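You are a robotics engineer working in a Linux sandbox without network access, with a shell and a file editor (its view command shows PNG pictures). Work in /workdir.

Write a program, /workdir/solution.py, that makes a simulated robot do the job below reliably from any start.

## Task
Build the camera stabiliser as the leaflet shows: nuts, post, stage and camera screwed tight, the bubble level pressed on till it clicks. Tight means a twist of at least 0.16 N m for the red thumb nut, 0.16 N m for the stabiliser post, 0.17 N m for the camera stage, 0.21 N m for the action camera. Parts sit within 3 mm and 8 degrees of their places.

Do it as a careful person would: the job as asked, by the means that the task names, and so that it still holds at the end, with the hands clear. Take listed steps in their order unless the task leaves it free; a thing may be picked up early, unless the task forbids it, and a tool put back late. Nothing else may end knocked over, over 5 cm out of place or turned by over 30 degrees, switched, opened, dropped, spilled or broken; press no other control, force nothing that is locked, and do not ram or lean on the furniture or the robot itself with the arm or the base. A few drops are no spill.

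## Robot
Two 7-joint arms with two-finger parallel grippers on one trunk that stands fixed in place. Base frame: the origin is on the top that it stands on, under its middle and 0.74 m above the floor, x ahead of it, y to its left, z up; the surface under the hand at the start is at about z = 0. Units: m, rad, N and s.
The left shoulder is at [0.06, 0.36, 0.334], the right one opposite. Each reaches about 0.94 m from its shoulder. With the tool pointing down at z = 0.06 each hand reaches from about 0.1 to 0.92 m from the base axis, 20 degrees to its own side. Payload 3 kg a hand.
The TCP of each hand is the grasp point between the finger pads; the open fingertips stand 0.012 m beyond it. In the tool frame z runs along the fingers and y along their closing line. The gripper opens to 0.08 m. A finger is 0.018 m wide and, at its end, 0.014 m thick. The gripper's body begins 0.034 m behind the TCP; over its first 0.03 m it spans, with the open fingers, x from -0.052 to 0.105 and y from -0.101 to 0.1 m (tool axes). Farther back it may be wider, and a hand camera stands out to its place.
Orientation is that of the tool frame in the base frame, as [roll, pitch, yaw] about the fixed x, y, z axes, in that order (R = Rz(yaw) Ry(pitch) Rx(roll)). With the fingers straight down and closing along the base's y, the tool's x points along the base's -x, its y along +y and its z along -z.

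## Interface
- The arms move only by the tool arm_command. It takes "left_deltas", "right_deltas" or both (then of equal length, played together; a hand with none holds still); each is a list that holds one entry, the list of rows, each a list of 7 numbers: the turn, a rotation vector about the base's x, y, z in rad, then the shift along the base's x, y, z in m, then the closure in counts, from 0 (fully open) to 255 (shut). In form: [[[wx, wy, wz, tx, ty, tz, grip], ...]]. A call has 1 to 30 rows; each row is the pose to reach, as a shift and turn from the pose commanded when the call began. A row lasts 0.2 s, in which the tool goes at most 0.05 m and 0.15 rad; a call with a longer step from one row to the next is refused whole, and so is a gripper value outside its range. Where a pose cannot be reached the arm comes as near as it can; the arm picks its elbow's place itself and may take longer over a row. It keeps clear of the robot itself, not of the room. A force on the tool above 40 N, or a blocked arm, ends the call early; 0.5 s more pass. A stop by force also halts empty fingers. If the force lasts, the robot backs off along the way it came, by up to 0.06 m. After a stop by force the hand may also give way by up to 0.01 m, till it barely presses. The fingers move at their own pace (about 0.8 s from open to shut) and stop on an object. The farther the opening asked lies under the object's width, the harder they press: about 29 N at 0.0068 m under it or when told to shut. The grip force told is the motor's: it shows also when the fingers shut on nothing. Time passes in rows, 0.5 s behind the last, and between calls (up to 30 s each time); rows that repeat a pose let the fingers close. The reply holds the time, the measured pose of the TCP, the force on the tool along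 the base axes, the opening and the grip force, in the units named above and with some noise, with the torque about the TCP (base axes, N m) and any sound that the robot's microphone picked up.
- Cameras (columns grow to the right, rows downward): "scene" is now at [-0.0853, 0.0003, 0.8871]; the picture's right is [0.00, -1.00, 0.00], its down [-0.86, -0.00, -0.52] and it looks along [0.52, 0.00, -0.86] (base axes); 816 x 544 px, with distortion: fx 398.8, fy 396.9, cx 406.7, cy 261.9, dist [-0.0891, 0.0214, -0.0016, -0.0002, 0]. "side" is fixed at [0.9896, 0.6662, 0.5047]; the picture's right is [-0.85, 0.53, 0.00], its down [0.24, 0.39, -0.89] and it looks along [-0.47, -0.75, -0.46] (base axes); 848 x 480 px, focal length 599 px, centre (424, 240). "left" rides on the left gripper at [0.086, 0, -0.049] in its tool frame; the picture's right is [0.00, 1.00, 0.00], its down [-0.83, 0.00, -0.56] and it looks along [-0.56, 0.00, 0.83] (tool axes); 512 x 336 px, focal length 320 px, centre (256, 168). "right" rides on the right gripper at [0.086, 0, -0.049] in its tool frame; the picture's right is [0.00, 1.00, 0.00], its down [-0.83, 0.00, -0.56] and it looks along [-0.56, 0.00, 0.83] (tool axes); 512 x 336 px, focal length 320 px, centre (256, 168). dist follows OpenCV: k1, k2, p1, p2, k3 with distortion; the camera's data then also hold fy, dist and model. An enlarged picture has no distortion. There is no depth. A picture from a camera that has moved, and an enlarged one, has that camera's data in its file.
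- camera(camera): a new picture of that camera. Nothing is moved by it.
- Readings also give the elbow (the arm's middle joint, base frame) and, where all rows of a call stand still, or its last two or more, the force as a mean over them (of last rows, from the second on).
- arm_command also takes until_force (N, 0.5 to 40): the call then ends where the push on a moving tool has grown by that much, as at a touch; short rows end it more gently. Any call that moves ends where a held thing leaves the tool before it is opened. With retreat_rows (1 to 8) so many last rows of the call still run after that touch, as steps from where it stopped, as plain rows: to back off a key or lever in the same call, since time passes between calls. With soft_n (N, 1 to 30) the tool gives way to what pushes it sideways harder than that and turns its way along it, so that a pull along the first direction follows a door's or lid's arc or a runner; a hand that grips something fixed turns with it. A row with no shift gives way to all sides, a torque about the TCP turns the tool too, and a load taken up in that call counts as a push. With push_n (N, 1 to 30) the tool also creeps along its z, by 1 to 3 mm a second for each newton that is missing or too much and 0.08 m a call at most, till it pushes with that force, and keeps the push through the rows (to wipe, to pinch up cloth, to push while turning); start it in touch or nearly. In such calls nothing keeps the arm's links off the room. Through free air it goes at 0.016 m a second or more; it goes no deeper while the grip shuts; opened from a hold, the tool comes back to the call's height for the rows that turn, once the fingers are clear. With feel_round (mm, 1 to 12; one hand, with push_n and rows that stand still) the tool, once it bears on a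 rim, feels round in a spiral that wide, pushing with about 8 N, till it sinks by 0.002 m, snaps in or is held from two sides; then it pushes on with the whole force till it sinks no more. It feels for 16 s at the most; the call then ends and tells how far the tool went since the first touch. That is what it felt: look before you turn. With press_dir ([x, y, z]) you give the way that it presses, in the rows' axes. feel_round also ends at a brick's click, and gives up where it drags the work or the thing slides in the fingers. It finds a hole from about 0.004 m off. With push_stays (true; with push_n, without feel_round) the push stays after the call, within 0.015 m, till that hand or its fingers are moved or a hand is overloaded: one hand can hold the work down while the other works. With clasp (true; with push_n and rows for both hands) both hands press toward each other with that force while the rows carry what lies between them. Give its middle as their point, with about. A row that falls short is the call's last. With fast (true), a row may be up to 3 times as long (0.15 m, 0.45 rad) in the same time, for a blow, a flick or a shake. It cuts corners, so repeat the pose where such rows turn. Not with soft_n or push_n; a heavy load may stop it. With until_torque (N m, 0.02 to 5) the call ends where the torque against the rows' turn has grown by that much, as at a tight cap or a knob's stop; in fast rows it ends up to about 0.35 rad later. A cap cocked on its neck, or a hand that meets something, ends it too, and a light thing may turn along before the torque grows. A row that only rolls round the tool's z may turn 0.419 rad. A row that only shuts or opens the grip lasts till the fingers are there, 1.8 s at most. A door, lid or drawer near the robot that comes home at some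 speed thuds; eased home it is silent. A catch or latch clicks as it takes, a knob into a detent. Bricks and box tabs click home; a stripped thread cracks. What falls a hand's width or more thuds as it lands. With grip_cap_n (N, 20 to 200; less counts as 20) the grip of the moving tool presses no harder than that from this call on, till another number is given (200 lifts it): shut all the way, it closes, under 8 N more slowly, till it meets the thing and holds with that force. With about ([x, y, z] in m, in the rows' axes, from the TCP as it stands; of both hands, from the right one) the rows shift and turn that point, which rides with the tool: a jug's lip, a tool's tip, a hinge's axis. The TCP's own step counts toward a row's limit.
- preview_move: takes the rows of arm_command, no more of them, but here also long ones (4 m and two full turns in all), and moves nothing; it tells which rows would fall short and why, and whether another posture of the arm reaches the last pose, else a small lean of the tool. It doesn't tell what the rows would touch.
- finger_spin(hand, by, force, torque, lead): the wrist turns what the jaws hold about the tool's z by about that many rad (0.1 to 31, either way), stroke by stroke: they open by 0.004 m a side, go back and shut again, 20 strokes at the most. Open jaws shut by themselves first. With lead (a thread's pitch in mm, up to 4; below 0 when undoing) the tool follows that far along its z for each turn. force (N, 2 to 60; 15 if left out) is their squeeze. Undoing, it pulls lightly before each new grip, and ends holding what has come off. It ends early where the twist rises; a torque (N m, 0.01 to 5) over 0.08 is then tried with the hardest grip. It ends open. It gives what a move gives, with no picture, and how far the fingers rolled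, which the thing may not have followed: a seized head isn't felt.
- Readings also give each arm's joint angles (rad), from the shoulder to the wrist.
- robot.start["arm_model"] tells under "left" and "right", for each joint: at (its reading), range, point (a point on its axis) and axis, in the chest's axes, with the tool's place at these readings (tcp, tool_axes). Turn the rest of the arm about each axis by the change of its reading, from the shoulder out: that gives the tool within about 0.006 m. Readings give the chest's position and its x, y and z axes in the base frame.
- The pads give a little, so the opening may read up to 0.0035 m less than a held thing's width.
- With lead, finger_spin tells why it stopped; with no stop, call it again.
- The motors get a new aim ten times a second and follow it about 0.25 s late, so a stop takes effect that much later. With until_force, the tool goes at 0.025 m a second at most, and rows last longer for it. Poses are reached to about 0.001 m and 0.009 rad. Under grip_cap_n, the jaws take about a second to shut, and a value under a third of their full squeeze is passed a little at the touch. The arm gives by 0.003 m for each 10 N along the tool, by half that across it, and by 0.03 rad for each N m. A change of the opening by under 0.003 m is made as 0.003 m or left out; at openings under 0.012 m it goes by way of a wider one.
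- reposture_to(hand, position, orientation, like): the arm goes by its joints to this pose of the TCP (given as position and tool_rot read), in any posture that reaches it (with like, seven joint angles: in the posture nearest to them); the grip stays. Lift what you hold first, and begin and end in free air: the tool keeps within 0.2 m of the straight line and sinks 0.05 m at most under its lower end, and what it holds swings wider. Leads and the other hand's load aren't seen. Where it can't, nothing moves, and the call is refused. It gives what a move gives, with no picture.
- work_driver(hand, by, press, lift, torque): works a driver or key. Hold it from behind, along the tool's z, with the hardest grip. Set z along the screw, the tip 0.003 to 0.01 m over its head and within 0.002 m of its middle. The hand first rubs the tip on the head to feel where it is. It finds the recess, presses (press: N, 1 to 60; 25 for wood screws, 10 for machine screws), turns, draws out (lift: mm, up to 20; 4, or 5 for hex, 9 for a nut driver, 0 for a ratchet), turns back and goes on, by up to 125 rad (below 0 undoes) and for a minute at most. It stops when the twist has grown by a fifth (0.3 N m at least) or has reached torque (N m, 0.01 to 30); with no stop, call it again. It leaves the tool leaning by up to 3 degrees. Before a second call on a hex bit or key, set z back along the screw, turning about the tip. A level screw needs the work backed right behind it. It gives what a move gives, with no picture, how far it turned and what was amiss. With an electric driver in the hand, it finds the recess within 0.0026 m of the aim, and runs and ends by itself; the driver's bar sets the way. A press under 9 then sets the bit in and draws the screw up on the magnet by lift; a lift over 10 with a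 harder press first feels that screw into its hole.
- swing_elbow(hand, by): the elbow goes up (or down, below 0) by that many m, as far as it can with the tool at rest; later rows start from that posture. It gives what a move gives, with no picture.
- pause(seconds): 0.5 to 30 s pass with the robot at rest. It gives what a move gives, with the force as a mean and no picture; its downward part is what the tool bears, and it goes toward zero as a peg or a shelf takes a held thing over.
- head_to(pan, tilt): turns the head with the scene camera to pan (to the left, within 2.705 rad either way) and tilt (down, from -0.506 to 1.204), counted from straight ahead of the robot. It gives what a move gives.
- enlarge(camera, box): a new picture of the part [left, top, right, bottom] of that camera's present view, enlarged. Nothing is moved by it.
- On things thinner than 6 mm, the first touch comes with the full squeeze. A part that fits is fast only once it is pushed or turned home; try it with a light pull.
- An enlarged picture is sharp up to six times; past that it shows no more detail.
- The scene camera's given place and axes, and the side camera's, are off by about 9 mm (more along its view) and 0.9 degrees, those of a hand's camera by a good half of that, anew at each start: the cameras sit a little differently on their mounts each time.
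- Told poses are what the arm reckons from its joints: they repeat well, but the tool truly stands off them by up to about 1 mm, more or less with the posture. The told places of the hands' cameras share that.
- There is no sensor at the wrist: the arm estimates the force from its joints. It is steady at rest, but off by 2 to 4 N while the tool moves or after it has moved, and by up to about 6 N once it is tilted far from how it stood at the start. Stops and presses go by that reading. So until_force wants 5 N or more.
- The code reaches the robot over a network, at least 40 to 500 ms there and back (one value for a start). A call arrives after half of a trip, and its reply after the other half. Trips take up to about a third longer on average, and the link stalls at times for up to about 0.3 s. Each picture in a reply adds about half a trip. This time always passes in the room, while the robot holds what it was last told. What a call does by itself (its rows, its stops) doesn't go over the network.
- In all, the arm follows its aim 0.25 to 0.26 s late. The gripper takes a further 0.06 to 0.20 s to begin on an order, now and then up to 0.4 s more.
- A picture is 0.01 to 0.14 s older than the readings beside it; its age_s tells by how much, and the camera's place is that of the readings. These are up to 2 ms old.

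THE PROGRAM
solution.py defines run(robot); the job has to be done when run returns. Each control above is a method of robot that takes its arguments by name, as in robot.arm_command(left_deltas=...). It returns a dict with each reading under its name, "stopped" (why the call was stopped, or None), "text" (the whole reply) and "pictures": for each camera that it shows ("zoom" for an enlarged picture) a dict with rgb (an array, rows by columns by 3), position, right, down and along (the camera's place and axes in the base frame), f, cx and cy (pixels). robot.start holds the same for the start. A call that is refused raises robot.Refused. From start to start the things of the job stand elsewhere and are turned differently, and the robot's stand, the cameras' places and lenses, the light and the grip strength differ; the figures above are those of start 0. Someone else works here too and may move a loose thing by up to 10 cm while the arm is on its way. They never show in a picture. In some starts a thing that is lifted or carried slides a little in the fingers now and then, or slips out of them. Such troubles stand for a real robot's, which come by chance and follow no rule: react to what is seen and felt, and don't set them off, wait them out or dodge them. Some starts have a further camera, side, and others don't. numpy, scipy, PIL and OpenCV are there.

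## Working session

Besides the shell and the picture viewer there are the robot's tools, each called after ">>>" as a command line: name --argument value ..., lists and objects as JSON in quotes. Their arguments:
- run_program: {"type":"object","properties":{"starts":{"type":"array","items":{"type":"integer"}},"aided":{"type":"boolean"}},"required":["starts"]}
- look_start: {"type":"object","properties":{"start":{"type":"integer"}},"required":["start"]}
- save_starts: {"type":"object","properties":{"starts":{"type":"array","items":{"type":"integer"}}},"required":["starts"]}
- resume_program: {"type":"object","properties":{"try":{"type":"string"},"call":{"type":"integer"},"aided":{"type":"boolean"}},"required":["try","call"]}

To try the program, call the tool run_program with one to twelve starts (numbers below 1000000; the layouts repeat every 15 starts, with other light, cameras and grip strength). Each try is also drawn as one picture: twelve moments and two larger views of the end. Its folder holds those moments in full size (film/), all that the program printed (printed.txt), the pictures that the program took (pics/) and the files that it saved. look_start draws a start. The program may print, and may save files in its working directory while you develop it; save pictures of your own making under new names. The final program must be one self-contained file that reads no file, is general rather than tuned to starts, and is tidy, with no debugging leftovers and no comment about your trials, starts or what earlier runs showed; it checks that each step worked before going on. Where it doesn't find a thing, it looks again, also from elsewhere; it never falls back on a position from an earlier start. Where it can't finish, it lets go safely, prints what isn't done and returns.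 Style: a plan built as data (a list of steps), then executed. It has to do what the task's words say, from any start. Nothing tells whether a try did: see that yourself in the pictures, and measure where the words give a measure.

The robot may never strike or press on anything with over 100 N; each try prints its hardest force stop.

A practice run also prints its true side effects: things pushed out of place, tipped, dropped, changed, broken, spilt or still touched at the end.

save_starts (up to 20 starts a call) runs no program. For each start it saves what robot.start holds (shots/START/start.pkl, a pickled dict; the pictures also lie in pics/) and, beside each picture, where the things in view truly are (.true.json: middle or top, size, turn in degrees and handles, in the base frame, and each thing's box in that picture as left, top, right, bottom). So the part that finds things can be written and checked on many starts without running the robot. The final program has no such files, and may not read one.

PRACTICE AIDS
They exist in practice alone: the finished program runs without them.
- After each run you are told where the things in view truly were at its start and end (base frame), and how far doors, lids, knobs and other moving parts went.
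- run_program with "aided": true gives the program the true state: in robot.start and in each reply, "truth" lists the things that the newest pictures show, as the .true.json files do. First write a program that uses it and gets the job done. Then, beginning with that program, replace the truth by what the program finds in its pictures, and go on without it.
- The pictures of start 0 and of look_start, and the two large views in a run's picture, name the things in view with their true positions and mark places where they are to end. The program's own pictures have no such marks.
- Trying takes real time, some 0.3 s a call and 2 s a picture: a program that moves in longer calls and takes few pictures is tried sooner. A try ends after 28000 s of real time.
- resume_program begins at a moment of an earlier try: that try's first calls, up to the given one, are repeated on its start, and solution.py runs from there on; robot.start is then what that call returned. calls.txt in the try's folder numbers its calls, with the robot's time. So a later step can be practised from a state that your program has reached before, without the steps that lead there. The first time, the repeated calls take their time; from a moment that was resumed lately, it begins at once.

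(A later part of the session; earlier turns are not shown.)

```bash
cd /workdir; sed -n 330,820p src/f_job.py
```

```text
    def grip(self, arm, thing, grasp, course):
        """Goes to a part, takes a last look at it and closes the fingers on it."""
        arm.run(course)
        others = self.bench.apart_from(thing)
        view, seen = arm.snap(around(thing.centre, thing.kind.radius + 0.012)), copy(thing)
        fit([seen], [view], (3, 2, 1), (1.5, 1.5, 0.2, 0, 0, 0 if thing.kind.round else 2), others)
        if view.in_sight(seen.hull, others).mean() > 0.5 and likeness([seen], [view], others) < PLAUSIBLE:
            raise Failed(f"the {thing.kind.name} has moved")
        goal = seen.pose @ thing.pose.inverse() @ grasp.pose
        arm.go(goal.shifted(-goal.axis * (BACK_OFF - 0.01)))
        self.missed.append(goal)
        if all(arm.go(goal, step, until_force=TOUCH) and (goal.p - arm.pose.p) @ goal.axis > 2.5 * MM
               for step in (0.01, 0.003)):
            raise Failed(f"the fingers met something on their way to the {thing.kind.name}")
        arm.set_gap(0)
        if abs(arm.gap - grasp.width + 1.5 * MM) > 3.5 * MM:
            raise Failed(f"the fingers did not close well on the {thing.kind.name}")
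        self.missed.pop()
        arm.load = seen.moved(arm.pose.inverse())
        arm.load.pose = arm.load.pose.shifted(Y * (grasp.load.pose.p - arm.load.pose.p))

    def lift(self, arm, thing):
        self.bench.loose.remove(thing)
        if thing.kind is POST and thing.pose.tilt < DEG:
            self.bench.fixtures.append(Thing(PIN, thing.pose))
        arm.go(arm.aim.shifted(Z * 0.02), 0.007)
        if arm.go(arm.aim.shifted(Z * (BACK_OFF - 0.02)), 0.02):
            raise Failed(f"the {thing.kind.name} does not come up")

    def measure_load(self, arm, view):
        """Finds how the held part lies in the fingers now, and returns it in the base frame."""
        part = arm.load.moved(view.tool)
        spin = 0 if part.kind.round and part.pose.tilt < 0.2 else 4
        fit([part], [view], (5, 3, 2, 1.5, 1), (2, 2, 2, 4, 4, spin), about=view.tool.p)
        if view.in_sight(part.hull, []).mean() > 0.25:
            if likeness([part], [view]) < PLAUSIBLE * 0.6:
                raise Failed(f"the {part.kind.name} does not lie in the fingers as it should")
            arm.load = part.moved(view.tool.inverse())
        return arm.load.moved(view.tool)

    def let_go(self, arm):
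        """Opens the fingers and backs off."""
        arm.load = None
        arm.set_gap(min(FULL_GAP, arm.gap + 0.012))
        arm.go(arm.aim.shifted(-arm.aim.axis * BACK_OFF), 0.02)

    def placings(self, arm):
        """Ways to put the held part on a free spot: the course there, the tool's pose and how it comes to lie."""
        bench, load, gap = self.bench, arm.load, min(FULL_GAP, arm.gap + 0.012)
        spots = free_spots(bench, load.kind, arm.shoulder)
        for (_, landing), spot in product(landings(load, arm.pose.R, gap)[:10], spots):
            poses, back = [upright(spot, yaw) @ landing for yaw in np.arange(0, 360, 30) * DEG], unit(arm.shoulder - spot)
            for pose in sorted(poses, key=lambda p: abs(lean_and_roll(arm.pose, p)[1]) + 2 * p.axis @ back):
                part, hand = load.moved(pose), Course(arm, gap)
                away = line(pose, pose.shifted(-pose.axis * BACK_OFF), 0.01)
                if not (hand.is_clear([pose, *away], 0.01, [part])
                        and bench.is_clear(np.insert(part.hull + Z * 3 * MM, 3, 0, axis=1), 0.012, [part])):
                    continue
                course = hand.travel(pose.shifted(Z * 0.035))
                if course.straight(pose, close_to=[part]).straight(away[-1], close_to=[part]):
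                    up = max((*load.kind.ready, *load.kind.rests), key=lambda up: part.pose.R[2] @ up)
                    part.pose = part.pose.turned(swing(part.pose.R @ up, Z), part.centre)
                    yield course, pose, part.moved(Pose(-Z * bench.height_over_ground(part.kind, part.pose)))

    def lay_down(self, arm):
        """Puts the held part on the mat, as nearly ready for mounting as can be."""
        options = []
        for course, pose, part in islice(self.placings(arm), 16):
            options.append((self.work_left(arm, part), course, pose, part))
            if not options[-1][0]:
                break
        if not options:
            raise Failed(f"found no place to put the {arm.load.kind.name} down")
        _, course, pose, part = min(options, key=lambda option: option[0])
        arm.run(course)
        arm.go(pose, 0.01, until_force=TOUCH)
        self.bench.loose.append(part)
        self.let_go(arm)

    def restage(self, arm, thing):
        """Moves a part to where it is easier to take, and sets it upright. Tells whether it could."""
        way = self.restaging_grasp(arm, thing)
        if way:
            self.grip(arm, thing, *way[:2])
            self.lift(arm, thing)
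            self.measure_load(arm, arm.snap(arm.load.moved(arm.pose).hull))
            self.lay_down(arm)
        return bool(way)

    def choose(self, kind):
        """The loose part of a kind that is surest to be one, searched for if need be."""
        for find in (self.eyes.survey, lambda: self.eyes.search(kind)):
            if not any(t.kind is kind for t in self.bench.loose):
                find()
        things = [t for t in self.bench.loose if t.kind is kind]
        if not things:
            self.eyes.dismissed = []
            raise Failed(f"no {kind.name} is to be seen")
        return min(things, key=lambda t: (t.score < CLEAR) + norm(t.centre - self.bench.foot.centre))

    def fetch(self, step):
        """Takes a part so that it can be mounted; it is restaged first where it lies badly."""
        thing = self.choose(step.kind)
        for _ in range(4):
            for arm in self.eyes.nearest_arms(thing.centre + Y * step.side * 0.15):
                try:
                    self.eyes.examine(self.eyes.take(arm), thing)
                except OutOfReach:
                    continue
                way = self.mounting_grasp(arm, thing, step)
                if way:
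                    self.grip(arm, thing, *way)
                    self.lift(arm, thing)
                    return arm
                if self.restage(arm, thing):
                    thing = self.bench.loose[-1]
                    break
            else:
                break
        self.eyes.forget(thing)
        raise Failed(f"found no way to take the {step.kind.name}")

    # ---- mounting

    def lowest(self, tool, tip):
        """A tool pose, raised so far that the palm stays over a pin's tip."""
        return raised(tool, tip[2] - PALM + 3 * MM) if norm((tool.p - tip)[:2]) < 0.02 else tool

    def way_to_seat(self, course, step):
        """The course, carried on till its load hangs over its pin."""
        seat, (carrier, tip) = self.seat(step), self.pin(step)
        tip = carrier.pose(tip)
        tools = [seat @ upright((0, 0, 0), yaw * DEG) @ course.load.pose.inverse()
                 for yaw in sorted(range(-180, 180, 15), key=abs)]
        if step.kind.round:
            tools.sort(key=lambda t: abs(lean_and_roll(course.pose, t)[1]) + abs(wrapped(t.yaw - np.pi)))
        elif tools[0].axis[2] > -0.9:
            tools.sort(key=lambda t: -t.axis @ (Y * -np.sign(course.arm.shoulder[1]) + 0.3 * X))
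        for tool in tools:
            low = self.lowest(tool.shifted(Z * MM), tip)
            opened = course.but(gap=min(FULL_GAP, course.gap + 0.012 * (course.arm.load is not None)))
            away = line(low, low.shifted(-low.axis * BACK_OFF), 0.01)
            if opened.is_clear([low, *away], CLOSE, self.bench.built):
                over = course.travel(tool.shifted(Z * (tip[2] - seat.p[2] + HOVER)))
                if over.straight(low, close_to=self.bench.built).straight(away[-1], close_to=self.bench.built):
                    return over
        return course.but(q=None)

    def free_roll(self, arm, sense):
        """How far the hand can roll where it is."""
        course = Course(arm)
        room = course.roll_room(sense)
        for angle in np.arange(0.2, room + 0.2, 0.2):
            if not course.is_clear([arm.pose.turned(Z * sense * angle).shifted(Z * 3 * MM)], CLOSE, self.bench.built):
                return angle - 0.2
        return room

    def line_up(self, arm, step):
        """Brings the held part over its pin by sight. Returns the pin's tip and the tool's pose at home."""
        for _ in range(3):
            carrier, tip = self.pin(step)
            part = arm.load.moved(arm.pose)
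            view = arm.snap(np.vstack([part.hull, around(carrier.pose(tip), 0.04)]))
            part = self.measure_load(arm, view)
            if arm.pose.axis[2] < -0.7:
                self.eyes.follow_work(view, [part])
                others, carrier = [part, *self.bench.apart_from(carrier, self.bench.mat)], copy(carrier)
                lean = 0.3 * (carrier.kind is POST)
                fit([carrier], [view], (2, 1.5, 1, 1), (1.5, 1.5, 0.1, lean, lean, 2), others, about=carrier.pose(tip))
            else:
                part = self.eyes.relate(part, arm.pose.p)
                arm.load = part.moved(arm.pose.inverse())
            tip = carrier.pose(tip)
            level = part.pose.turned(swing(part.pose.axis, Z))
            over = Pose(np.r_[tip[:2], tip[2] + HOVER], level.R) @ arm.load.pose.inverse()
            if norm((part.pose.p - tip)[:2]) < 1.5 * MM and part.pose.tilt < 2 * DEG:
                break
            arm.go(over, 0.02)
        return tip, over.shifted(Z * (self.seat(step).p[2] - tip[2] - HOVER))

    def press(self, arm):
        """Pushes down firmly and eases off again."""
        arm.go(arm.aim.shifted(-Z * 0.018), 0.001, until_force=PRESS)
        arm.go(raised(arm.aim, arm.pose.p[2]))

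    def thread_bites(self, arm):
        """Turns the held part a little under a light push, and tries it with a light pull."""
        arm.roll(-min(0.9, self.free_roll(arm, -1)), ROW_TURN, about=arm.pose(arm.load.pose.p), push_n=TOUCH)
        seated = arm.aim.shifted(Z * MM)
        arm.go(seated.shifted(Z * 5 * MM), 0.002)
        bites = arm.force[2] < -PULL
        arm.go(seated, 0.002)
        return bites

    def thread_on(self, arm, step):
        """Lowers the held part onto its pin, as far as it goes without turning."""
        for attempt in range(4):
            tip, home = self.line_up(arm, step)
            length = tip[2] - self.seat(step).p[2]
            arm.settle(home.shifted(Z * (length + 3 * MM)), arm.load.pose.p)
            arm.clicked = False

            def slips_on(place):
                arm.go(Pose(np.r_[place.p[:2], self.lowest(home, tip).p[2]], place.R), 0.005, until_force=TOUCH)
                if step.push_fit:
                    self.press(arm)
                return home.p[2] + length - arm.pose.p[2] > step.entry * MM or step.turns and self.thread_bites(arm)

            is_on = slips_on(home)
            if attempt and not is_on:
                arm.follow([arm.aim] * 3, push_n=TOUCH, feel_round=3 + attempt, press_dir=[0, 0, -1])
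                is_on = slips_on(arm.aim)
            if is_on:
                return home.shifted((arm.pose.p - home.p) * (1, 1, 0))
            arm.go(raised(arm.aim, home.p[2] + length + HOVER), 0.01)
        raise Failed(f"the {step.kind.name} does not go onto its pin")

    def sight(self, arm, step, part):
        """Measures a part on its pin, from a second side if need be. Tells whether it is there."""
        kind, view = step.kind, None
        reach = kind.radius if kind.round else 1.5 * kind.radius
        for _ in range(2):
            points = around(part.pose(Z * kind.height / 2), reach + 0.04)
            view = self.eyes.look(arm, points, 0.14 + 1.5 * reach, part, view)
            seen = self.find_on_pin(view, step, part)
            if seen.score > PLAUSIBLE:
                part.pose, part.score = seen.pose, seen.score
                return True
        return False

    def find_on_pin(self, view, step, part):
        bench, kind = self.bench, step.kind
        with bench.without(part):
            self.eyes.follow_work(view, [part])
            seat, (carrier, tip) = self.seat(step), self.pin(step)
            others, guesses = bench.apart_from(bench.mat), []
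        hanging = Pose().turned(X * kind.droop * DEG, kind.solids[0].pose.p)
        for height, yaw in product(np.arange(0, carrier.pose(tip)[2] - seat.p[2], 3 * MM),
                                   range(0, 360, 360 if kind.round else 10)):
            pose = seat @ upright(Z * height, yaw * DEG) @ hanging
            guesses.append(Thing(kind, pose))
            slide(view, guesses[-1], others, 1.5 * MM)
            guesses[-1].pose = pose
        guesses = sorted(guesses, key=lambda g: -g.score)[:4]
        for guess in guesses:
            fit([guess], [view], (4, 3, 2, 1.5, 1), (0.2, 0.2, 3, 0, 0, 0 if kind.round else 8), others, about=seat.p)
            guess.score = likeness([guess], [view], others)
        best = max(guesses, key=lambda g: g.score)
        return Thing(kind, best.pose @ hanging.inverse(), best.score)

    def take_hold(self, arm, part):
        """Grips a part that sits on its pin, from above."""
        options = [grasp for grasp in grasps(self.bench, part, True) if grasp.pose.axis[2] < -0.99]
        for grasp in sorted(options, key=lambda g: self.effort(arm, g) + 0.1 * abs(wrapped(g.pose.yaw - np.pi))):
            course, lifted = self.way_to_grasp(arm, part, grasp)
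            if lifted:
                return self.grip(arm, part, grasp, course)
        raise Failed(f"found no way to grip the {part.kind.name} on its pin")

    def drive(self, arm, step, drive_home, home, again):
        """Drives the held part home and lets go of it. Tells whether that felt right."""
        if not self.pending:
            self.pending = arm.load.moved(arm.pose)
            self.bench.built.append(self.pending)
        try:
            with self.bench.without(self.pending):
                return drive_home(arm, step, home, again)
        finally:
            self.let_go(arm)

    def mount(self, step, drive_home):
        if self.pending:
            arm, felt_home = self.eyes.take(self.eyes.nearest_arms(self.pending.centre + Y * step.side)[0]), False
        else:
            arm = self.fetch(step)
            arm.run(self.way_to_seat(Course(arm), step))
            if step.turns and step.kind.round:
                arm.roll(self.free_roll(arm, 1))
            felt_home = self.drive(arm, step, drive_home, self.thread_on(arm, step), False)
        for _ in range(3):
            if not self.sight(arm, step, self.pending):
                self.bench.built.remove(self.pending)
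                self.pending = None
                raise Failed(f"the {step.kind.name} is not on its pin")
            height = self.pending.pose.p[2] - self.seat(step).p[2]
            if felt_home and height < TOLERANCE:
                self.pending.pose = upright(self.seat(step).p, self.pending.pose.yaw)
                self.pending = None
                return
            self.take_hold(arm, self.pending)
            felt_home = self.drive(arm, step, drive_home, arm.aim.shifted(-Z * height), True)
        raise Failed(f"the {step.kind.name} does not go home")

    def push_down(self, arm, step, home, again):
        if again:
            arm.go(home, 0.003, until_force=2 * TOUCH)
        return True

    def push_to_click(self, arm, step, home, again):
        if again or not arm.clicked:
            self.press(arm)
        return arm.clicked or again

    def try_twist(self, arm, gap):
        """Turns the held part on by a hair and opens the fingers. Returns the twist that this takes off the wrist."""
        arm.roll(-NUDGE, NUDGE * 0.6)
        twist, arm.load = arm.torque[2], None
        arm.set_gap(gap)
        return abs(twist - arm.torque[2])

    def turn_tight(self, arm, step, home, again):
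        """Screws the held part down in strokes, slowly near the end, till it bears its twist twice running."""
        width, axis, part = arm.gap, arm.pose(arm.load.pose.p), self.pending
        slow = 0.12 if width < 0.03 else 0.06
        turned, quick_till, twists = 0.0, 0 if again else (step.turns - 1.5) * 2 * np.pi, []
        if again:
            arm.go(home, 0.003, until_force=TOUCH)
        for _ in range(int(2 * step.turns) + 16):
            stroke, before = self.free_roll(arm, -1) - 3 * NUDGE, arm.pose
            if stroke > 0.3 and not twists:
                sink = min(stroke * THREAD_PITCH / (2 * np.pi), max(0.0, arm.aim.p[2] - home.p[2]))
                rate = ROW_ROLL if turned + stroke < quick_till else slow
                arm.roll(-stroke, rate, sink, axis, until_torque=step.brake)
            twist = self.try_twist(arm, width + 0.012 if step.kind.round else FULL_GAP)
            twists = [*twists, twist] if twist > BEARS else []
            stroke = (0.2 + lean_and_roll(before, arm.pose)[1]) % (2 * np.pi) - 0.2
            part.pose, turned = part.pose.turned(-Z * stroke), turned + stroke
            if min([0, 0, *twists][-2:]) > step.twist or len(twists) == 5:
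                return True
            if turned > (step.turns + 2.5) * 2 * np.pi:
                break
            arm.relax()
            arm.go(Pose(np.r_[axis[:2], max(arm.aim.p[2], home.p[2])], turn(swing(arm.aim.axis, -Z)) @ arm.aim.R))
            if self.free_roll(arm, -1) < (2 * NUDGE if twists else 2):
                back = self.free_roll(arm, 1)
                arm.roll(back if step.kind.round else np.pi * (back >= np.pi))
            arm.set_gap(0)
            if abs(arm.gap - width) > 3 * MM:
                raise Failed(f"the {step.kind.name} has come off its thread")
            axis = arm.aim.p
        return False

    # ---- the steps

    def look_round(self, step):
        self.bench.clear()
        self.eyes.first_survey()

    def tune_cameras(self, step):
        for arm in self.arms[::-1]:
            if not arm.calibrated:
                self.eyes.calibrate(self.eyes.take(arm))

    def slide_on(self, step):
        self.mount(step, self.push_down)

    def screw_on(self, step):
        self.mount(step, self.turn_tight)

    def press_on(self, step):
        self.mount(step, self.push_to_click)

    def stays_in_reach(self, thing):
        with self.foreseen(thing):
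            roomy = [grasp for grasp in grasps(self.bench, thing, False) if grasp.margin == WIDE]
            return any(self.way_to_grasp(arm, thing, grasp)[1] for arm in self.arms for grasp in roomy[:12])

    def make_room(self, step):
        """Moves those parts away that no hand could reach beside the growing stabiliser."""
        self.finish(step)
        near = [t for t in self.bench.loose if t.kind is not POST and norm(t.centre - self.bench.foot.centre) < 0.22]
        for thing in [t for t in near if not self.stays_in_reach(t)]:
            arm = self.eyes.take(self.eyes.nearest_arms(thing.centre + Y * 0.15)[0])
            self.eyes.examine(arm, thing)
            self.restage(arm, thing)

    def point_handle(self, step):
        """Swings the handle round on the post till it points as the leaflet shows."""
        bench, seated = self.bench, next(s for s in PLAN if s.kind is HANDLE)
        for _ in range(3):
            handle = next(t for t in bench.built if t.kind is HANDLE)
            off = wrapped(bench.foot.pose.yaw - handle.pose.yaw)
            if abs(off) < 4 * DEG:
                return
            arm = self.eyes.take(self.eyes.nearest_arms(handle.centre + Y * 0.15)[0])
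            self.take_hold(arm, handle)
            with bench.without(handle):
                angle = np.sign(off) * min(abs(off), self.free_roll(arm, np.sign(off)))
            arm.roll(angle, ROW_TURN, until_torque=seated.brake)
            handle.pose = handle.pose.turned(Z * angle)
            self.let_go(arm)
            if not self.sight(arm, seated, handle):
                raise Failed("the handle is not to be seen on the post")
            handle.pose = upright(self.seat(seated).p, handle.pose.yaw)
        raise Failed("the handle does not stay as it is turned")

    def finish(self, step):
        for arm in self.arms:
            arm.park()

    # ---- carrying out the plan

    def free_hands(self):
        """After a failure: puts down what is held, and backs off."""
        for arm in self.arms:
            arm.aim = arm.pose
            with suppress(Failed, self.robot.Refused):
                if arm.load:
                    arm.go(raised(arm.pose, max(t.top for t in self.bench.built) + arm.load.kind.height + 0.04), 0.01)
                    self.lay_down(arm)
                    continue
            with suppress(Failed, self.robot.Refused):
                if arm.load:
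                    arm.go(Pose(arm.pose.p * (1, 1, 0), arm.pose.R), 0.01, until_force=TOUCH)
            with suppress(self.robot.Refused):
                if norm(arm.pose.p - arm.berth.p) > 0.01:
                    self.let_go(arm)

    def attempt(self, step):
        """Does a step, and after a failure looks round and tries again. Tells whether it is done."""
        for attempt in range(8 if step.needed else 3):
            try:
                if attempt and self.bench.built:
                    self.eyes.survey()
                step.action(self, step)
                return True
            except (Failed, self.robot.Refused) as trouble:
                print(f"{step.name}: {trouble}")
                self.free_hands()
        return False

    def carry_out(self):
        """Works through the plan. Returns the steps that are not done."""
        left_out = []
        while self.to_do:
            step = self.to_do[0]
            if not self.attempt(step):
                if step.needed:
                    with suppress(Failed, self.robot.Refused):
                        self.finish(step)
                    break
                left_out.append(step)
            self.to_do.pop(0)
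        return left_out + self.to_do


@dataclass(eq=False)
class Step:
    name: str
    action: object
    kind: Kind = None
    seat: tuple = None        # the part's place in the foot's frame, in mm
    turns: float = 0          # about how long its thread is
    twist: float = 0          # N m that make it tight
    brake: float = 0.3        # N m at which a turn is broken off
    entry: float = 3.5        # mm that it slips over its pin at the least, if it is in line
    side: int = 1             # the hand that is preferred: 1 is the left one
    push_fit: bool = False
    needed: bool = True       # whether the later steps depend on it


STUDS = (STUD_SPACING, -STUD_SPACING)
PLAN = [
    Step("look round", Job.look_round),
    Step("tune the hand cameras", Job.tune_cameras),
    *[Step("put on a large counterweight", Job.slide_on, LARGE, (x, 0, z), entry=6, side=-1)
      for z in (12, 22) for x in STUDS],
    *[Step("put on a small counterweight", Job.slide_on, SMALL, (x, 0, 32), entry=6, side=-1) for x in STUDS],
    *[Step("screw on a thumb nut", Job.screw_on, NUT, (x, 0, 41), turns=6, twist=0.16, side=-1) for x in STUDS],
    Step("make room round the foot", Job.make_room, needed=False),
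    Step("screw on the post", Job.screw_on, POST, (0, 0, 12), turns=5, twist=0.16, brake=0.22),
    Step("put on the bearing ring", Job.slide_on, RING, (0, 0, 128), entry=16),
    Step("put on the handle", Job.slide_on, HANDLE, (0, 0, 136), entry=16),
    Step("point the handle ahead", Job.point_handle, needed=False),
    Step("put on the collar", Job.slide_on, COLLAR, (0, 0, 156), entry=16),
    Step("screw on the stage", Job.screw_on, STAGE, (0, 0, 167.5), turns=3, twist=0.17),
    Step("screw on the camera", Job.screw_on, CAMERA, (0, 0, 189.5), turns=3.25, twist=0.21),
    Step("press on the bubble level", Job.press_on, LEVEL, (0, 0, 233.5), push_fit=True),
    Step("take the hands away", Job.finish),
]


def run(robot):
    not_done = Job(robot, PLAN).carry_out()
    print("Not done: " + ", ".join(step.name for step in not_done) if not_done else "The stabiliser is built.")
```

```bash
cd /workdir; cat src/c_vision.py
```

```text
# ---------------------------------------------------------------------------- vision

ANY = (-1e3, -999, 999, 1e3)
COLOURS = {  # hue, saturation and value, each rising, level and falling, with the mat as reference
    "dark": (ANY, ANY, (-1, 0, 0.28, 0.40)),
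    "steel": (ANY, (-1, 0, 0.14, 0.24), (0.18, 0.28, 9, 10)),
    "brass": ((36, 40, 85, 95), (0.26, 0.40, 9, 10), (0.12, 0.22, 9, 10)),
    "dull brass": ((30, 34, 85, 95), (0.62, 0.72, 9, 10), (0.12, 0.22, 9, 10)),
    "glint": ((50, 60, 100, 125), (0.12, 0.19, 9, 10), (0.70, 0.85, 9, 10)),
    "red": ((-25, -15, 11, 17), (0.40, 0.55, 9, 10), (0.08, 0.15, 9, 10)),
    "orange": ((9, 15, 27, 33), (0.48, 0.60, 9, 10), (0.10, 0.18, 9, 10)),
    "green": ((62, 72, 125, 140), (0.35, 0.50, 9, 10), (0.12, 0.25, 9, 10)),
    "blue": ((180, 195, 240, 255), (0.35, 0.50, 9, 10), (0.06, 0.12, 9, 10)),
    "wood": ((24, 30, 42, 47), (0.30, 0.40, 0.65, 0.78), (0.12, 0.22, 9, 10)),
    "paper": (ANY, (-1, 0, 0.16, 0.24), (0.50, 0.65, 9, 10)),
    "mat": ((38, 44, 62, 75), (0.10, 0.17, 0.29, 0.36), (0.25, 0.40, 0.8, 1.0)),
}
MAT_COLOUR = np.array([0.57, 0.55, 0.44])
DIRECTIONS = 8
PLAUSIBLE, CLEAR, SURE = 0.18, 0.38, 0.48  # scores of likeness
HAIR, CLOSE, WIDE = 1.2 * MM, 4 * MM, 18 * MM  # margins to obstacles


def grid(xs, ys, z):
    return np.array(list(product(np.arange(*xs), np.arange(*ys), [z])))


def camera_pose(picture):
    axes = np.column_stack([picture["right"], picture["down"], picture["along"]])
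    return Pose(picture["position"], Rotation.from_matrix(axes).as_matrix())


class View:
    """A picture, with its camera's pose corrected by the mount's error."""

    def __init__(self, picture, mount, mat_colour):
        self.told = camera_pose(picture)
        self.pose, self.mat_colour = self.told @ mount, mat_colour
        self.in_the_way = []
        self.f, self.centre = picture["f"], np.array([picture["cx"], picture["cy"]]) - 0.5
        self.rgb = cv2.GaussianBlur(picture["rgb"].astype("f4"), (0, 0), 0.9)
        self.tones = np.sqrt(self.rgb * 255 + 400)
        self.size = np.array(self.rgb.shape[1::-1])

    @property
    def eye(self):
        return self.pose.p

    def project(self, points, pose=None):
        Q = (pose or self.pose).local(points)
        return self.centre + self.f * Q[..., :2] / np.maximum(Q[..., 2:], 1e-3)

    def shows(self, pixels, margin=3):
        return ((pixels > margin) & (pixels < self.size - 1 - margin)).all(-1)

    def scale(self, point):
        """Metres to a pixel."""
        return norm(point - self.eye) / self.f

    def on_plane(self, pixels, z):
        rays = np.insert((pixels - self.centre) / self.f, 2, 1, axis=-1) @ self.pose.R.T
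        return self.eye + rays * (z - self.eye[2]) / rays[..., 2:]

    def colour_at(self, points):
        pixels = self.project(points)
        u, v = pixels[self.shows(pixels)].round().astype(int).T
        return np.median(self.rgb[v, u], axis=0)

    def middle_of(self, colour, points):
        """The pixel in the middle of those points that have a colour."""
        pixels = self.project(points)
        pixels = pixels[self.shows(pixels)]
        u, v = pixels.round().astype(int).T
        return np.average(pixels, axis=0, weights=self.colour_map(colour)[v, u] + 1e-3)

    @cached_property
    def colour_maps(self):
        hsv = cv2.cvtColor(self.rgb * (MAT_COLOUR / self.mat_colour).astype("f4"), cv2.COLOR_RGB2HSV)
        channels = (hsv[..., 0] + 60) % 360 - 60, hsv[..., 1], hsv[..., 2]
        maps = {name: np.prod([np.minimum((c - a) / (b - a), (e - c) / (e - d)).clip(0, 1)
                               for c, (a, b, d, e) in zip(channels, ranges)], axis=0)
                for name, ranges in COLOURS.items()}
        maps["brass"] = np.max([maps["brass"], maps["dull brass"], maps["glint"]], axis=0)
        return np.array(list(maps.values()))

    def colour_map(self, colour):
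        return self.colour_maps[list(COLOURS).index(colour)]

    def only(self, colour):
        """This view with nothing in it but the patches of one colour."""
        view = copy(self)
        view.tones = cv2.merge([cv2.GaussianBlur(self.colour_map(colour), (0, 0), 1.5) * 60] * 3)
        return view

    @cached_property
    def edge_maps(self):
        """For each direction of an edge, how clearly one runs near each pixel."""
        gx, gy = (cv2.Sobel(self.tones, cv2.CV_32F, *d, scale=1 / 8) for d in ((1, 0), (0, 1)))
        xx, xy, yy = (gx * gx).sum(2), (gx * gy).sum(2), (gy * gy).sum(2)
        energy = xx + yy + 1e-6
        strength = energy / (energy + 30)
        maps = []
        for angle in np.arange(DIRECTIONS) * np.pi / DIRECTIONS:
            c, s = float(np.cos(angle)), float(np.sin(angle))
            aligned = (s * s * xx - 2 * s * c * xy + c * c * yy) / energy
            maps.append(cv2.GaussianBlur(strength * aligned ** 4, (0, 0), 1.0))
        return np.array(maps)

    def tangents(self, points, directions):
        pixels = self.project(points)
        return pixels, unit(self.project(points + 1e-4 * directions) - pixels)

    def edges_near(self, points, directions, reach):
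        """The picture's edges across from the model's: their pixels, normals and weights."""
        pixels, along = self.tangents(points, directions)
        across = along[:, ::-1] * (1, -1)
        span = max(2.0, reach / self.scale(points.mean(0)))
        offsets = np.arange(-np.ceil(span) - 2, np.ceil(span) + 3)
        grid = (pixels[:, None, None] + offsets[:, None, None] * across[:, None, None]
                + np.array([[-1.5], [0], [1.5]]) * along[:, None, None])
        profile = cv2.remap(self.tones, grid.reshape(len(points), -1, 2).astype("f4"), None, cv2.INTER_LINEAR,
                            borderMode=cv2.BORDER_REPLICATE).reshape(len(points), -1, 3, 3).mean(2)
        slope = norm(profile[:, 2:] - profile[:, :-2]) / 2
        before, here, after, offsets = slope[:, :-2], slope[:, 1:-1], slope[:, 2:], offsets[2:-2]
        peaks = (here >= after) & (here > before)
        best = np.arange(len(points)), np.argmax(peaks * np.sqrt(here) * np.exp(-0.7 * (offsets / span) ** 2), 1)
        a, b, c = before[best], here[best], after[best]
        shift = offsets[best[1]] + np.clip((a - c) / 2 / np.minimum(a - 2 * b + c, -1e-6), -0.5, 0.5)
        return pixels + shift[:, None] * across, across, np.clip((b - 1) / 5, 0, 1) * peaks.any(1)

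    def in_sight(self, points, others):
        return self.shows(self.project(points)) & ~hidden(points, self.eye, [*others, *self.in_the_way])


def spacing(kind):
    return max(1.5 * MM, kind.radius / 40)


def fit(things, views, reaches, give, others=(), mount=False, about=None):
    """Moves the things as one, so that their edges meet those in the pictures.

    `reaches` are the search widths in mm, pass by pass. `give` is how far the present pose may
    be off: along x, y, z in mm and round them in degrees, about the middle or a given point. With
    `mount`, the error of the camera's mount is found as well, given to the views and returned.
    """
    give = np.r_[give, [10, 10, 10, 1, 1, 1] * mount] * np.tile(np.repeat([MM, DEG], 3), 1 + mount)
    middle = np.mean([t.centre for t in things], axis=0) if about is None else about
    error, moved = views[0].told.inverse() @ views[0].pose, np.zeros(len(give))
    for reach in reaches:
        found = []
        for view, thing in product(views, things):
            points, tangents = thing.outline(view.eye, spacing(thing.kind))
            seen = view.in_sight(points, [t for t in (*things, *others) if t is not thing])
            if seen.any():
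                found.append((view, points[seen], *view.edges_near(points[seen], tangents[seen], reach * MM)))
        if not found:
            break

        def changes(x):
            x = x * give
            motion = Pose().turned(x[3:6], middle).shifted(x[:3])
            return motion, error @ Pose(x[6:9], turn(x[9:])) if mount else None

        def misses(x):
            motion, fixed = changes(x)
            return np.concatenate([((view.project(motion(points), fixed and view.told @ fixed) - pixels) * across)
                                   .sum(1) * view.scale(middle) / MM for view, points, pixels, across, _ in found])

        x = np.zeros(len(give))
        miss, trust = misses(x), np.concatenate([f[-1] for f in found])
        J = np.column_stack([(misses(1e-3 * e) - miss) / 1e-3 for e in np.eye(len(x))])
        for share in (0.6, 0.6, 0.3, 0.3, 0.3):
            weights = trust / (1 + ((miss + J @ x) / (share * reach)) ** 2) / reach
            x = -np.linalg.solve(J.T @ (J * weights[:, None]) + np.eye(len(x)), J.T @ (weights * miss) + moved)
        motion, fixed = changes(x)
        middle, moved = motion(middle), moved + x
        for thing in things:
            thing.pose = motion @ thing.pose
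        if mount:
            error = fixed
            for view in views:
                view.pose = view.told @ error
    return error


def likeness(things, views, others=(), enough=np.inf):
    """From 0 to 1: how well the things' edges and colours agree with the pictures.

    It is lowered if most of their outline is out of sight, unless `enough` points of it show.
    """
    edges, colours, total = [], [], 0
    for view, thing in product(views, things):
        hiding = [t for t in (*things, *others) if t is not thing]
        points, tangents = thing.outline(view.eye, spacing(thing.kind))
        seen = view.in_sight(points, hiding)
        total += len(points)
        if seen.any():
            slack = max(0.4 * MM, 0.9 * view.scale(thing.centre), thing.kind.radius / 150)
            pixels, _, trust = view.edges_near(points[seen], tangents[seen], 1.5 * slack)
            miss = norm(pixels - view.project(points[seen])) * view.scale(thing.centre)
            edges.extend(trust * np.exp(-(miss / slack) ** 2))
            points, colour = thing.face(view.eye)
            seen = view.in_sight(points, hiding)
            u, v = view.project(points[seen]).round().astype(int).T
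            colours.extend(view.colour_maps[colour[seen], v, u])
    if not edges or not colours:
        return 0.0
    return np.mean(edges) * (0.2 + 0.8 * np.mean(colours)) * min(1, len(edges) / min(total / 1.5, enough))


def slide(view, thing, others, window):
    """Shifts the thing to where the picture looks most like it, and scores it there."""
    points, tangents = thing.outline(view.eye, max(2.5 * MM, thing.kind.radius / 25))
    seen = ~hidden(points, view.eye, others)
    pixels, along = view.tangents(points[seen], tangents[seen])
    direction = np.round(np.arctan2(along[:, 1], along[:, 0]) / np.pi * DIRECTIONS).astype(int) % DIRECTIONS
    skin, colour = thing.face(view.eye)
    shown = ~hidden(skin, view.eye, others)
    if min(seen.mean(), shown.mean()) < 0.3:
        return
    span = int(window / view.scale(thing.centre))
    shifts = np.array(list(product(np.arange(-span, span + 1, 1 if span < 12 else 2), repeat=2)))

    def mean(maps, layer, at):
        u, v = (np.clip(at[:, k, None].round().astype(int) + shifts[:, k], 0, view.size[k] - 1) for k in (0, 1))
        return maps[layer[:, None], v, u].mean(0)

    scores = (mean(view.edge_maps, direction, pixels)
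              * (0.1 + mean(view.colour_maps, colour[shown], view.project(skin[shown]))))
    target = view.on_plane(view.project(thing.centre) + shifts[scores.argmax()], thing.centre[2])
    thing.pose, thing.score = thing.pose.shifted(target - thing.centre), scores.max()


def blobs(view, kind, region):
    """Pixels where the picture has a patch of the kind's colour and size, the clearest first."""
    solid = kind.solids[0]
    size = np.sort(solid.half)[1] / view.scale(view.on_plane(view.size / 2, 0))
    shrink = max(1.0, size / 6)
    colours = {solid.colour, "steel" if kind is STAGE else "green" if kind is LEVEL else solid.colour}

    def blurred(image, by):
        image = cv2.resize(image, None, fx=1 / shrink, fy=1 / shrink, interpolation=cv2.INTER_AREA)
        return cv2.GaussianBlur(image, (0, 0), by * size / shrink)

    ground = cv2.medianBlur(view.tones.clip(0, 255).astype("u1"), 2 * min(int(3 * size), 100) + 1)
    stands_out = (norm(view.tones - ground) / 20).clip(0.2, 1)
    match = np.max([view.colour_map(c) for c in colours], axis=0) * stands_out
    enclosed = np.sort([blurred(edges, 1.0) for edges in view.edge_maps], axis=0)[:5].mean(0)
    match = (blurred(match, 0.7) - blurred(match, 1.8)) * enclosed / (enclosed + 0.02)
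    v, u = np.nonzero((match == cv2.dilate(match, np.ones((5, 5)))) & (match > 0.02))
    pixels = ((np.c_[u, v] + 0.5) * shrink - 0.5)[np.argsort(-match[v, u])]
    return pixels[region(view.on_plane(pixels, MAT_HEIGHT + min(kind.height / 2, 0.03)))]


class Bench:
    """What is known to stand on the bench."""

    def __init__(self):
        self.clear()

    def clear(self):
        self.mat, self.fixtures, self.built, self.loose = None, [], [], []

    @property
    def things(self):
        return [t for t in (self.mat, *self.fixtures, *self.built, *self.loose) if t]

    def outside(self, points):
        """How far points lie beyond the mat's edge, seen from above."""
        return (np.abs(self.mat.pose.local(points)[..., :2]) - MAT.solids[1].half[:2]).max(-1)

    def in_area(self, points):
        """Whether points lie on or near the mat, and not behind the leaflet."""
        inside = self.outside(points) < 0.16
        for leaflet in self.fixtures[:1]:
            local = leaflet.pose.local(points)
            inside &= (local[..., 1] < 0.01) | (np.abs(local[..., 0]) > LEAFLET.solids[0].half[0])
        return inside

    @property
    def foot(self):
        return self.built[0]

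    def move_work(self, pose):
        """Puts the foot there, with all that is built on it."""
        foot = self.foot.pose
        motion = Pose().turned(Z * (pose.yaw - foot.yaw), foot.p).shifted(pose.p - foot.p)
        for thing in self.built:
            thing.pose = motion @ thing.pose

    @contextmanager
    def without(self, thing):
        things = self.loose if thing in self.loose else self.built
        index = things.index(thing)
        things.remove(thing)
        try:
            yield
        finally:
            things.insert(index, thing)

    def apart_from(self, *things):
        return [t for t in self.things if t not in things]

    def is_clear(self, spheres, margin, close_to=()):
        """Whether spheres keep a margin; near some things, and then the ground, a hair is enough."""
        centres, radii = spheres[:, :3], spheres[:, 3]
        if (centres[:, 2] - radii).min() < (HAIR if close_to else margin):
            return False
        things, grown = self.things, radii[:, None] + margin
        middles = np.array([thing.centre for thing in things])
        apart = norm(middles - middles.clip((centres - grown).min(0), (centres + grown).max(0)))
        for thing in (thing for thing, distance in zip(things, apart) if distance < thing.kind.radius):
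            needed = radii + (HAIR if close_to and thing in (self.mat, *close_to) else margin)
            near = (norm(centres - thing.centre) < thing.kind.radius + needed) & (centres[:, 2] < thing.top + needed)
            if near.any() and (thing.distance(centres[near]) < needed[near]).any():
                return False
        return True

    def intrusion(self, spheres):
        """How far spheres reach into the clutter that may lie to the left and right of the mat."""
        beyond = np.abs(self.mat.pose.local(spheres[:, :3])[:, 0]) - MAT.solids[1].half[0] - 0.05
        return max(0.0, (np.minimum(beyond, 0.1 - spheres[:, 2]) + spheres[:, 3]).max())

    def height_over_ground(self, kind, pose):
        points = pose(kind.hull)
        on_mat = self.outside(points) < 0 if self.mat else kind is not MAT
        return (points[:, 2] - MAT_HEIGHT * on_mat).min()

    def rest(self, view, kind, pose):
        """The pose, moved along the line of sight till the thing lies on the ground."""
        for _ in range(3):
            sight = view.eye - pose(kind.centre)
            pose = pose.shifted(-sight / sight[2] * self.height_over_ground(kind, pose))
        return pose

    def attitudes(self, kind, place):
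        """The orientations in which a kind can lie at a place; upright comes first."""
        if kind in (MAT, LEAFLET):
            return [turn(Z * (90 + a) * DEG) for a in range(-15, 16, 3)]
        found, step = [], 22.5 if kind.round and kind.radius < 0.05 else 15
        for up in kind.rests:
            yaws = [0] if kind.round and abs(up[2]) == 1 else np.arange(0, 180 if kind.reversible else 360, step)
            found += [turn(Z * yaw * DEG) @ turn(swing(up, Z)) for yaw in yaws]
        if kind.round and abs(self.outside(place)) < kind.radius + 0.008:
            beyond = self.mat.pose.local(place)[:2]
            near = np.abs(beyond) > MAT.solids[1].half[:2] - kind.radius - 0.008
            for out in {(near[0], 0), (0, near[1]), tuple(near)} - {(0, 0)}:
                axis = np.cross(Z, self.mat.pose.R[:, :2] @ unit(np.sign(beyond) * out))
                found += [turn(axis * a * DEG) @ turn(swing(up, Z))
                          for a in (14, 26, 38, 50) for up in kind.rests if abs(up[2]) == 1]
        return found

    def candidates(self, view, kind, pixel, others, only_upright=False):
        """The likeliest ways for a kind to lie at a pixel, fitted and scored."""
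        anchor = kind.solids[0]
        place = view.on_plane(pixel, MAT_HEIGHT + anchor.pose.p[2])
        window = np.clip(anchor.half.max() - 0.4 * np.median(anchor.half), 0.009, 0.07)
        found = []
        for R in self.attitudes(kind, place)[:1 if only_upright else None]:
            found.append(Thing(kind, self.rest(view, kind, Pose(place - R @ anchor.pose.p, R))))
            slide(view, found[-1], others, window)
        found = sorted(found, key=lambda t: -t.score)[:8 if kind in (HANDLE, CAMERA) else 4]
        for thing in found:
            standing = thing.pose.tilt < DEG
            lean = 0 if standing and (kind.round or kind.radius > 0.1) else 6
            coarse = max(1, kind.radius / 0.06)
            if window > 0.03:
                slide(view, thing, others, window / 2)
            for reaches in ((4 * coarse, 3 * coarse), (2 * coarse, 1.5)):
                thing.pose = self.rest(view, kind, thing.pose)
                fit([thing], [view], reaches, (10, 10, 0, lean, lean, 10), others)
            thing.score = likeness([thing], [view], others) * (1 if standing else 0.92)
        return sorted(found, key=lambda t: -t.score)

    def recognise(self, views, wanted, region, known, expected=()):
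        """Finds up to the wanted number of each kind, apart from the known things."""
        found = []
        for big, (only_upright, needed) in product((True, False), ((True, CLEAR), (False, PLAUSIBLE))):
            others, guesses = [*known, *found], []
            lacking = {k: n - sum(t.kind is k for t in found) for k, n in wanted.items()
                       if (k.radius > 0.035) == big and (k.round or not only_upright)}
            for view, kind in product(views, lacking):
                hints = [view.project(t.pose(kind.solids[0].pose.p)) for t in expected if t.kind is kind]
                pixels = np.vstack([*hints, blobs(view, kind, region)])
                pixels = pixels[~hidden(view.on_plane(pixels, 0.015), view.eye, others)]
                for pixel in pixels[:lacking[kind] + (16 if only_upright else 5 if big else 10)] if lacking[kind] else ():
                    if big and any(t.kind is kind and t.score > SURE for t, _ in guesses):
                        break
                    guesses.append((self.candidates(view, kind, pixel, others, only_upright)[0], view))
            accepted = []
            for guess, view in sorted(guesses, key=lambda g: -g[0].score):
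                points = guess.pose(guess.kind.hull)
                taken = hidden(points + 0.2 * (points - view.eye), view.eye, accepted).mean() > 0.6
                clash = any((t.distance(points) < -2 * MM).mean() > 0.04 or norm(t.centre - guess.centre) < 0.01
                            for t in (*others, *accepted) if t.kind is not MAT)
                if guess.score > needed and lacking[guess.kind] and region(guess.centre) and not (taken or clash):
                    accepted.append(guess)
                    lacking[guess.kind] -= 1
            found += accepted
        return found
```

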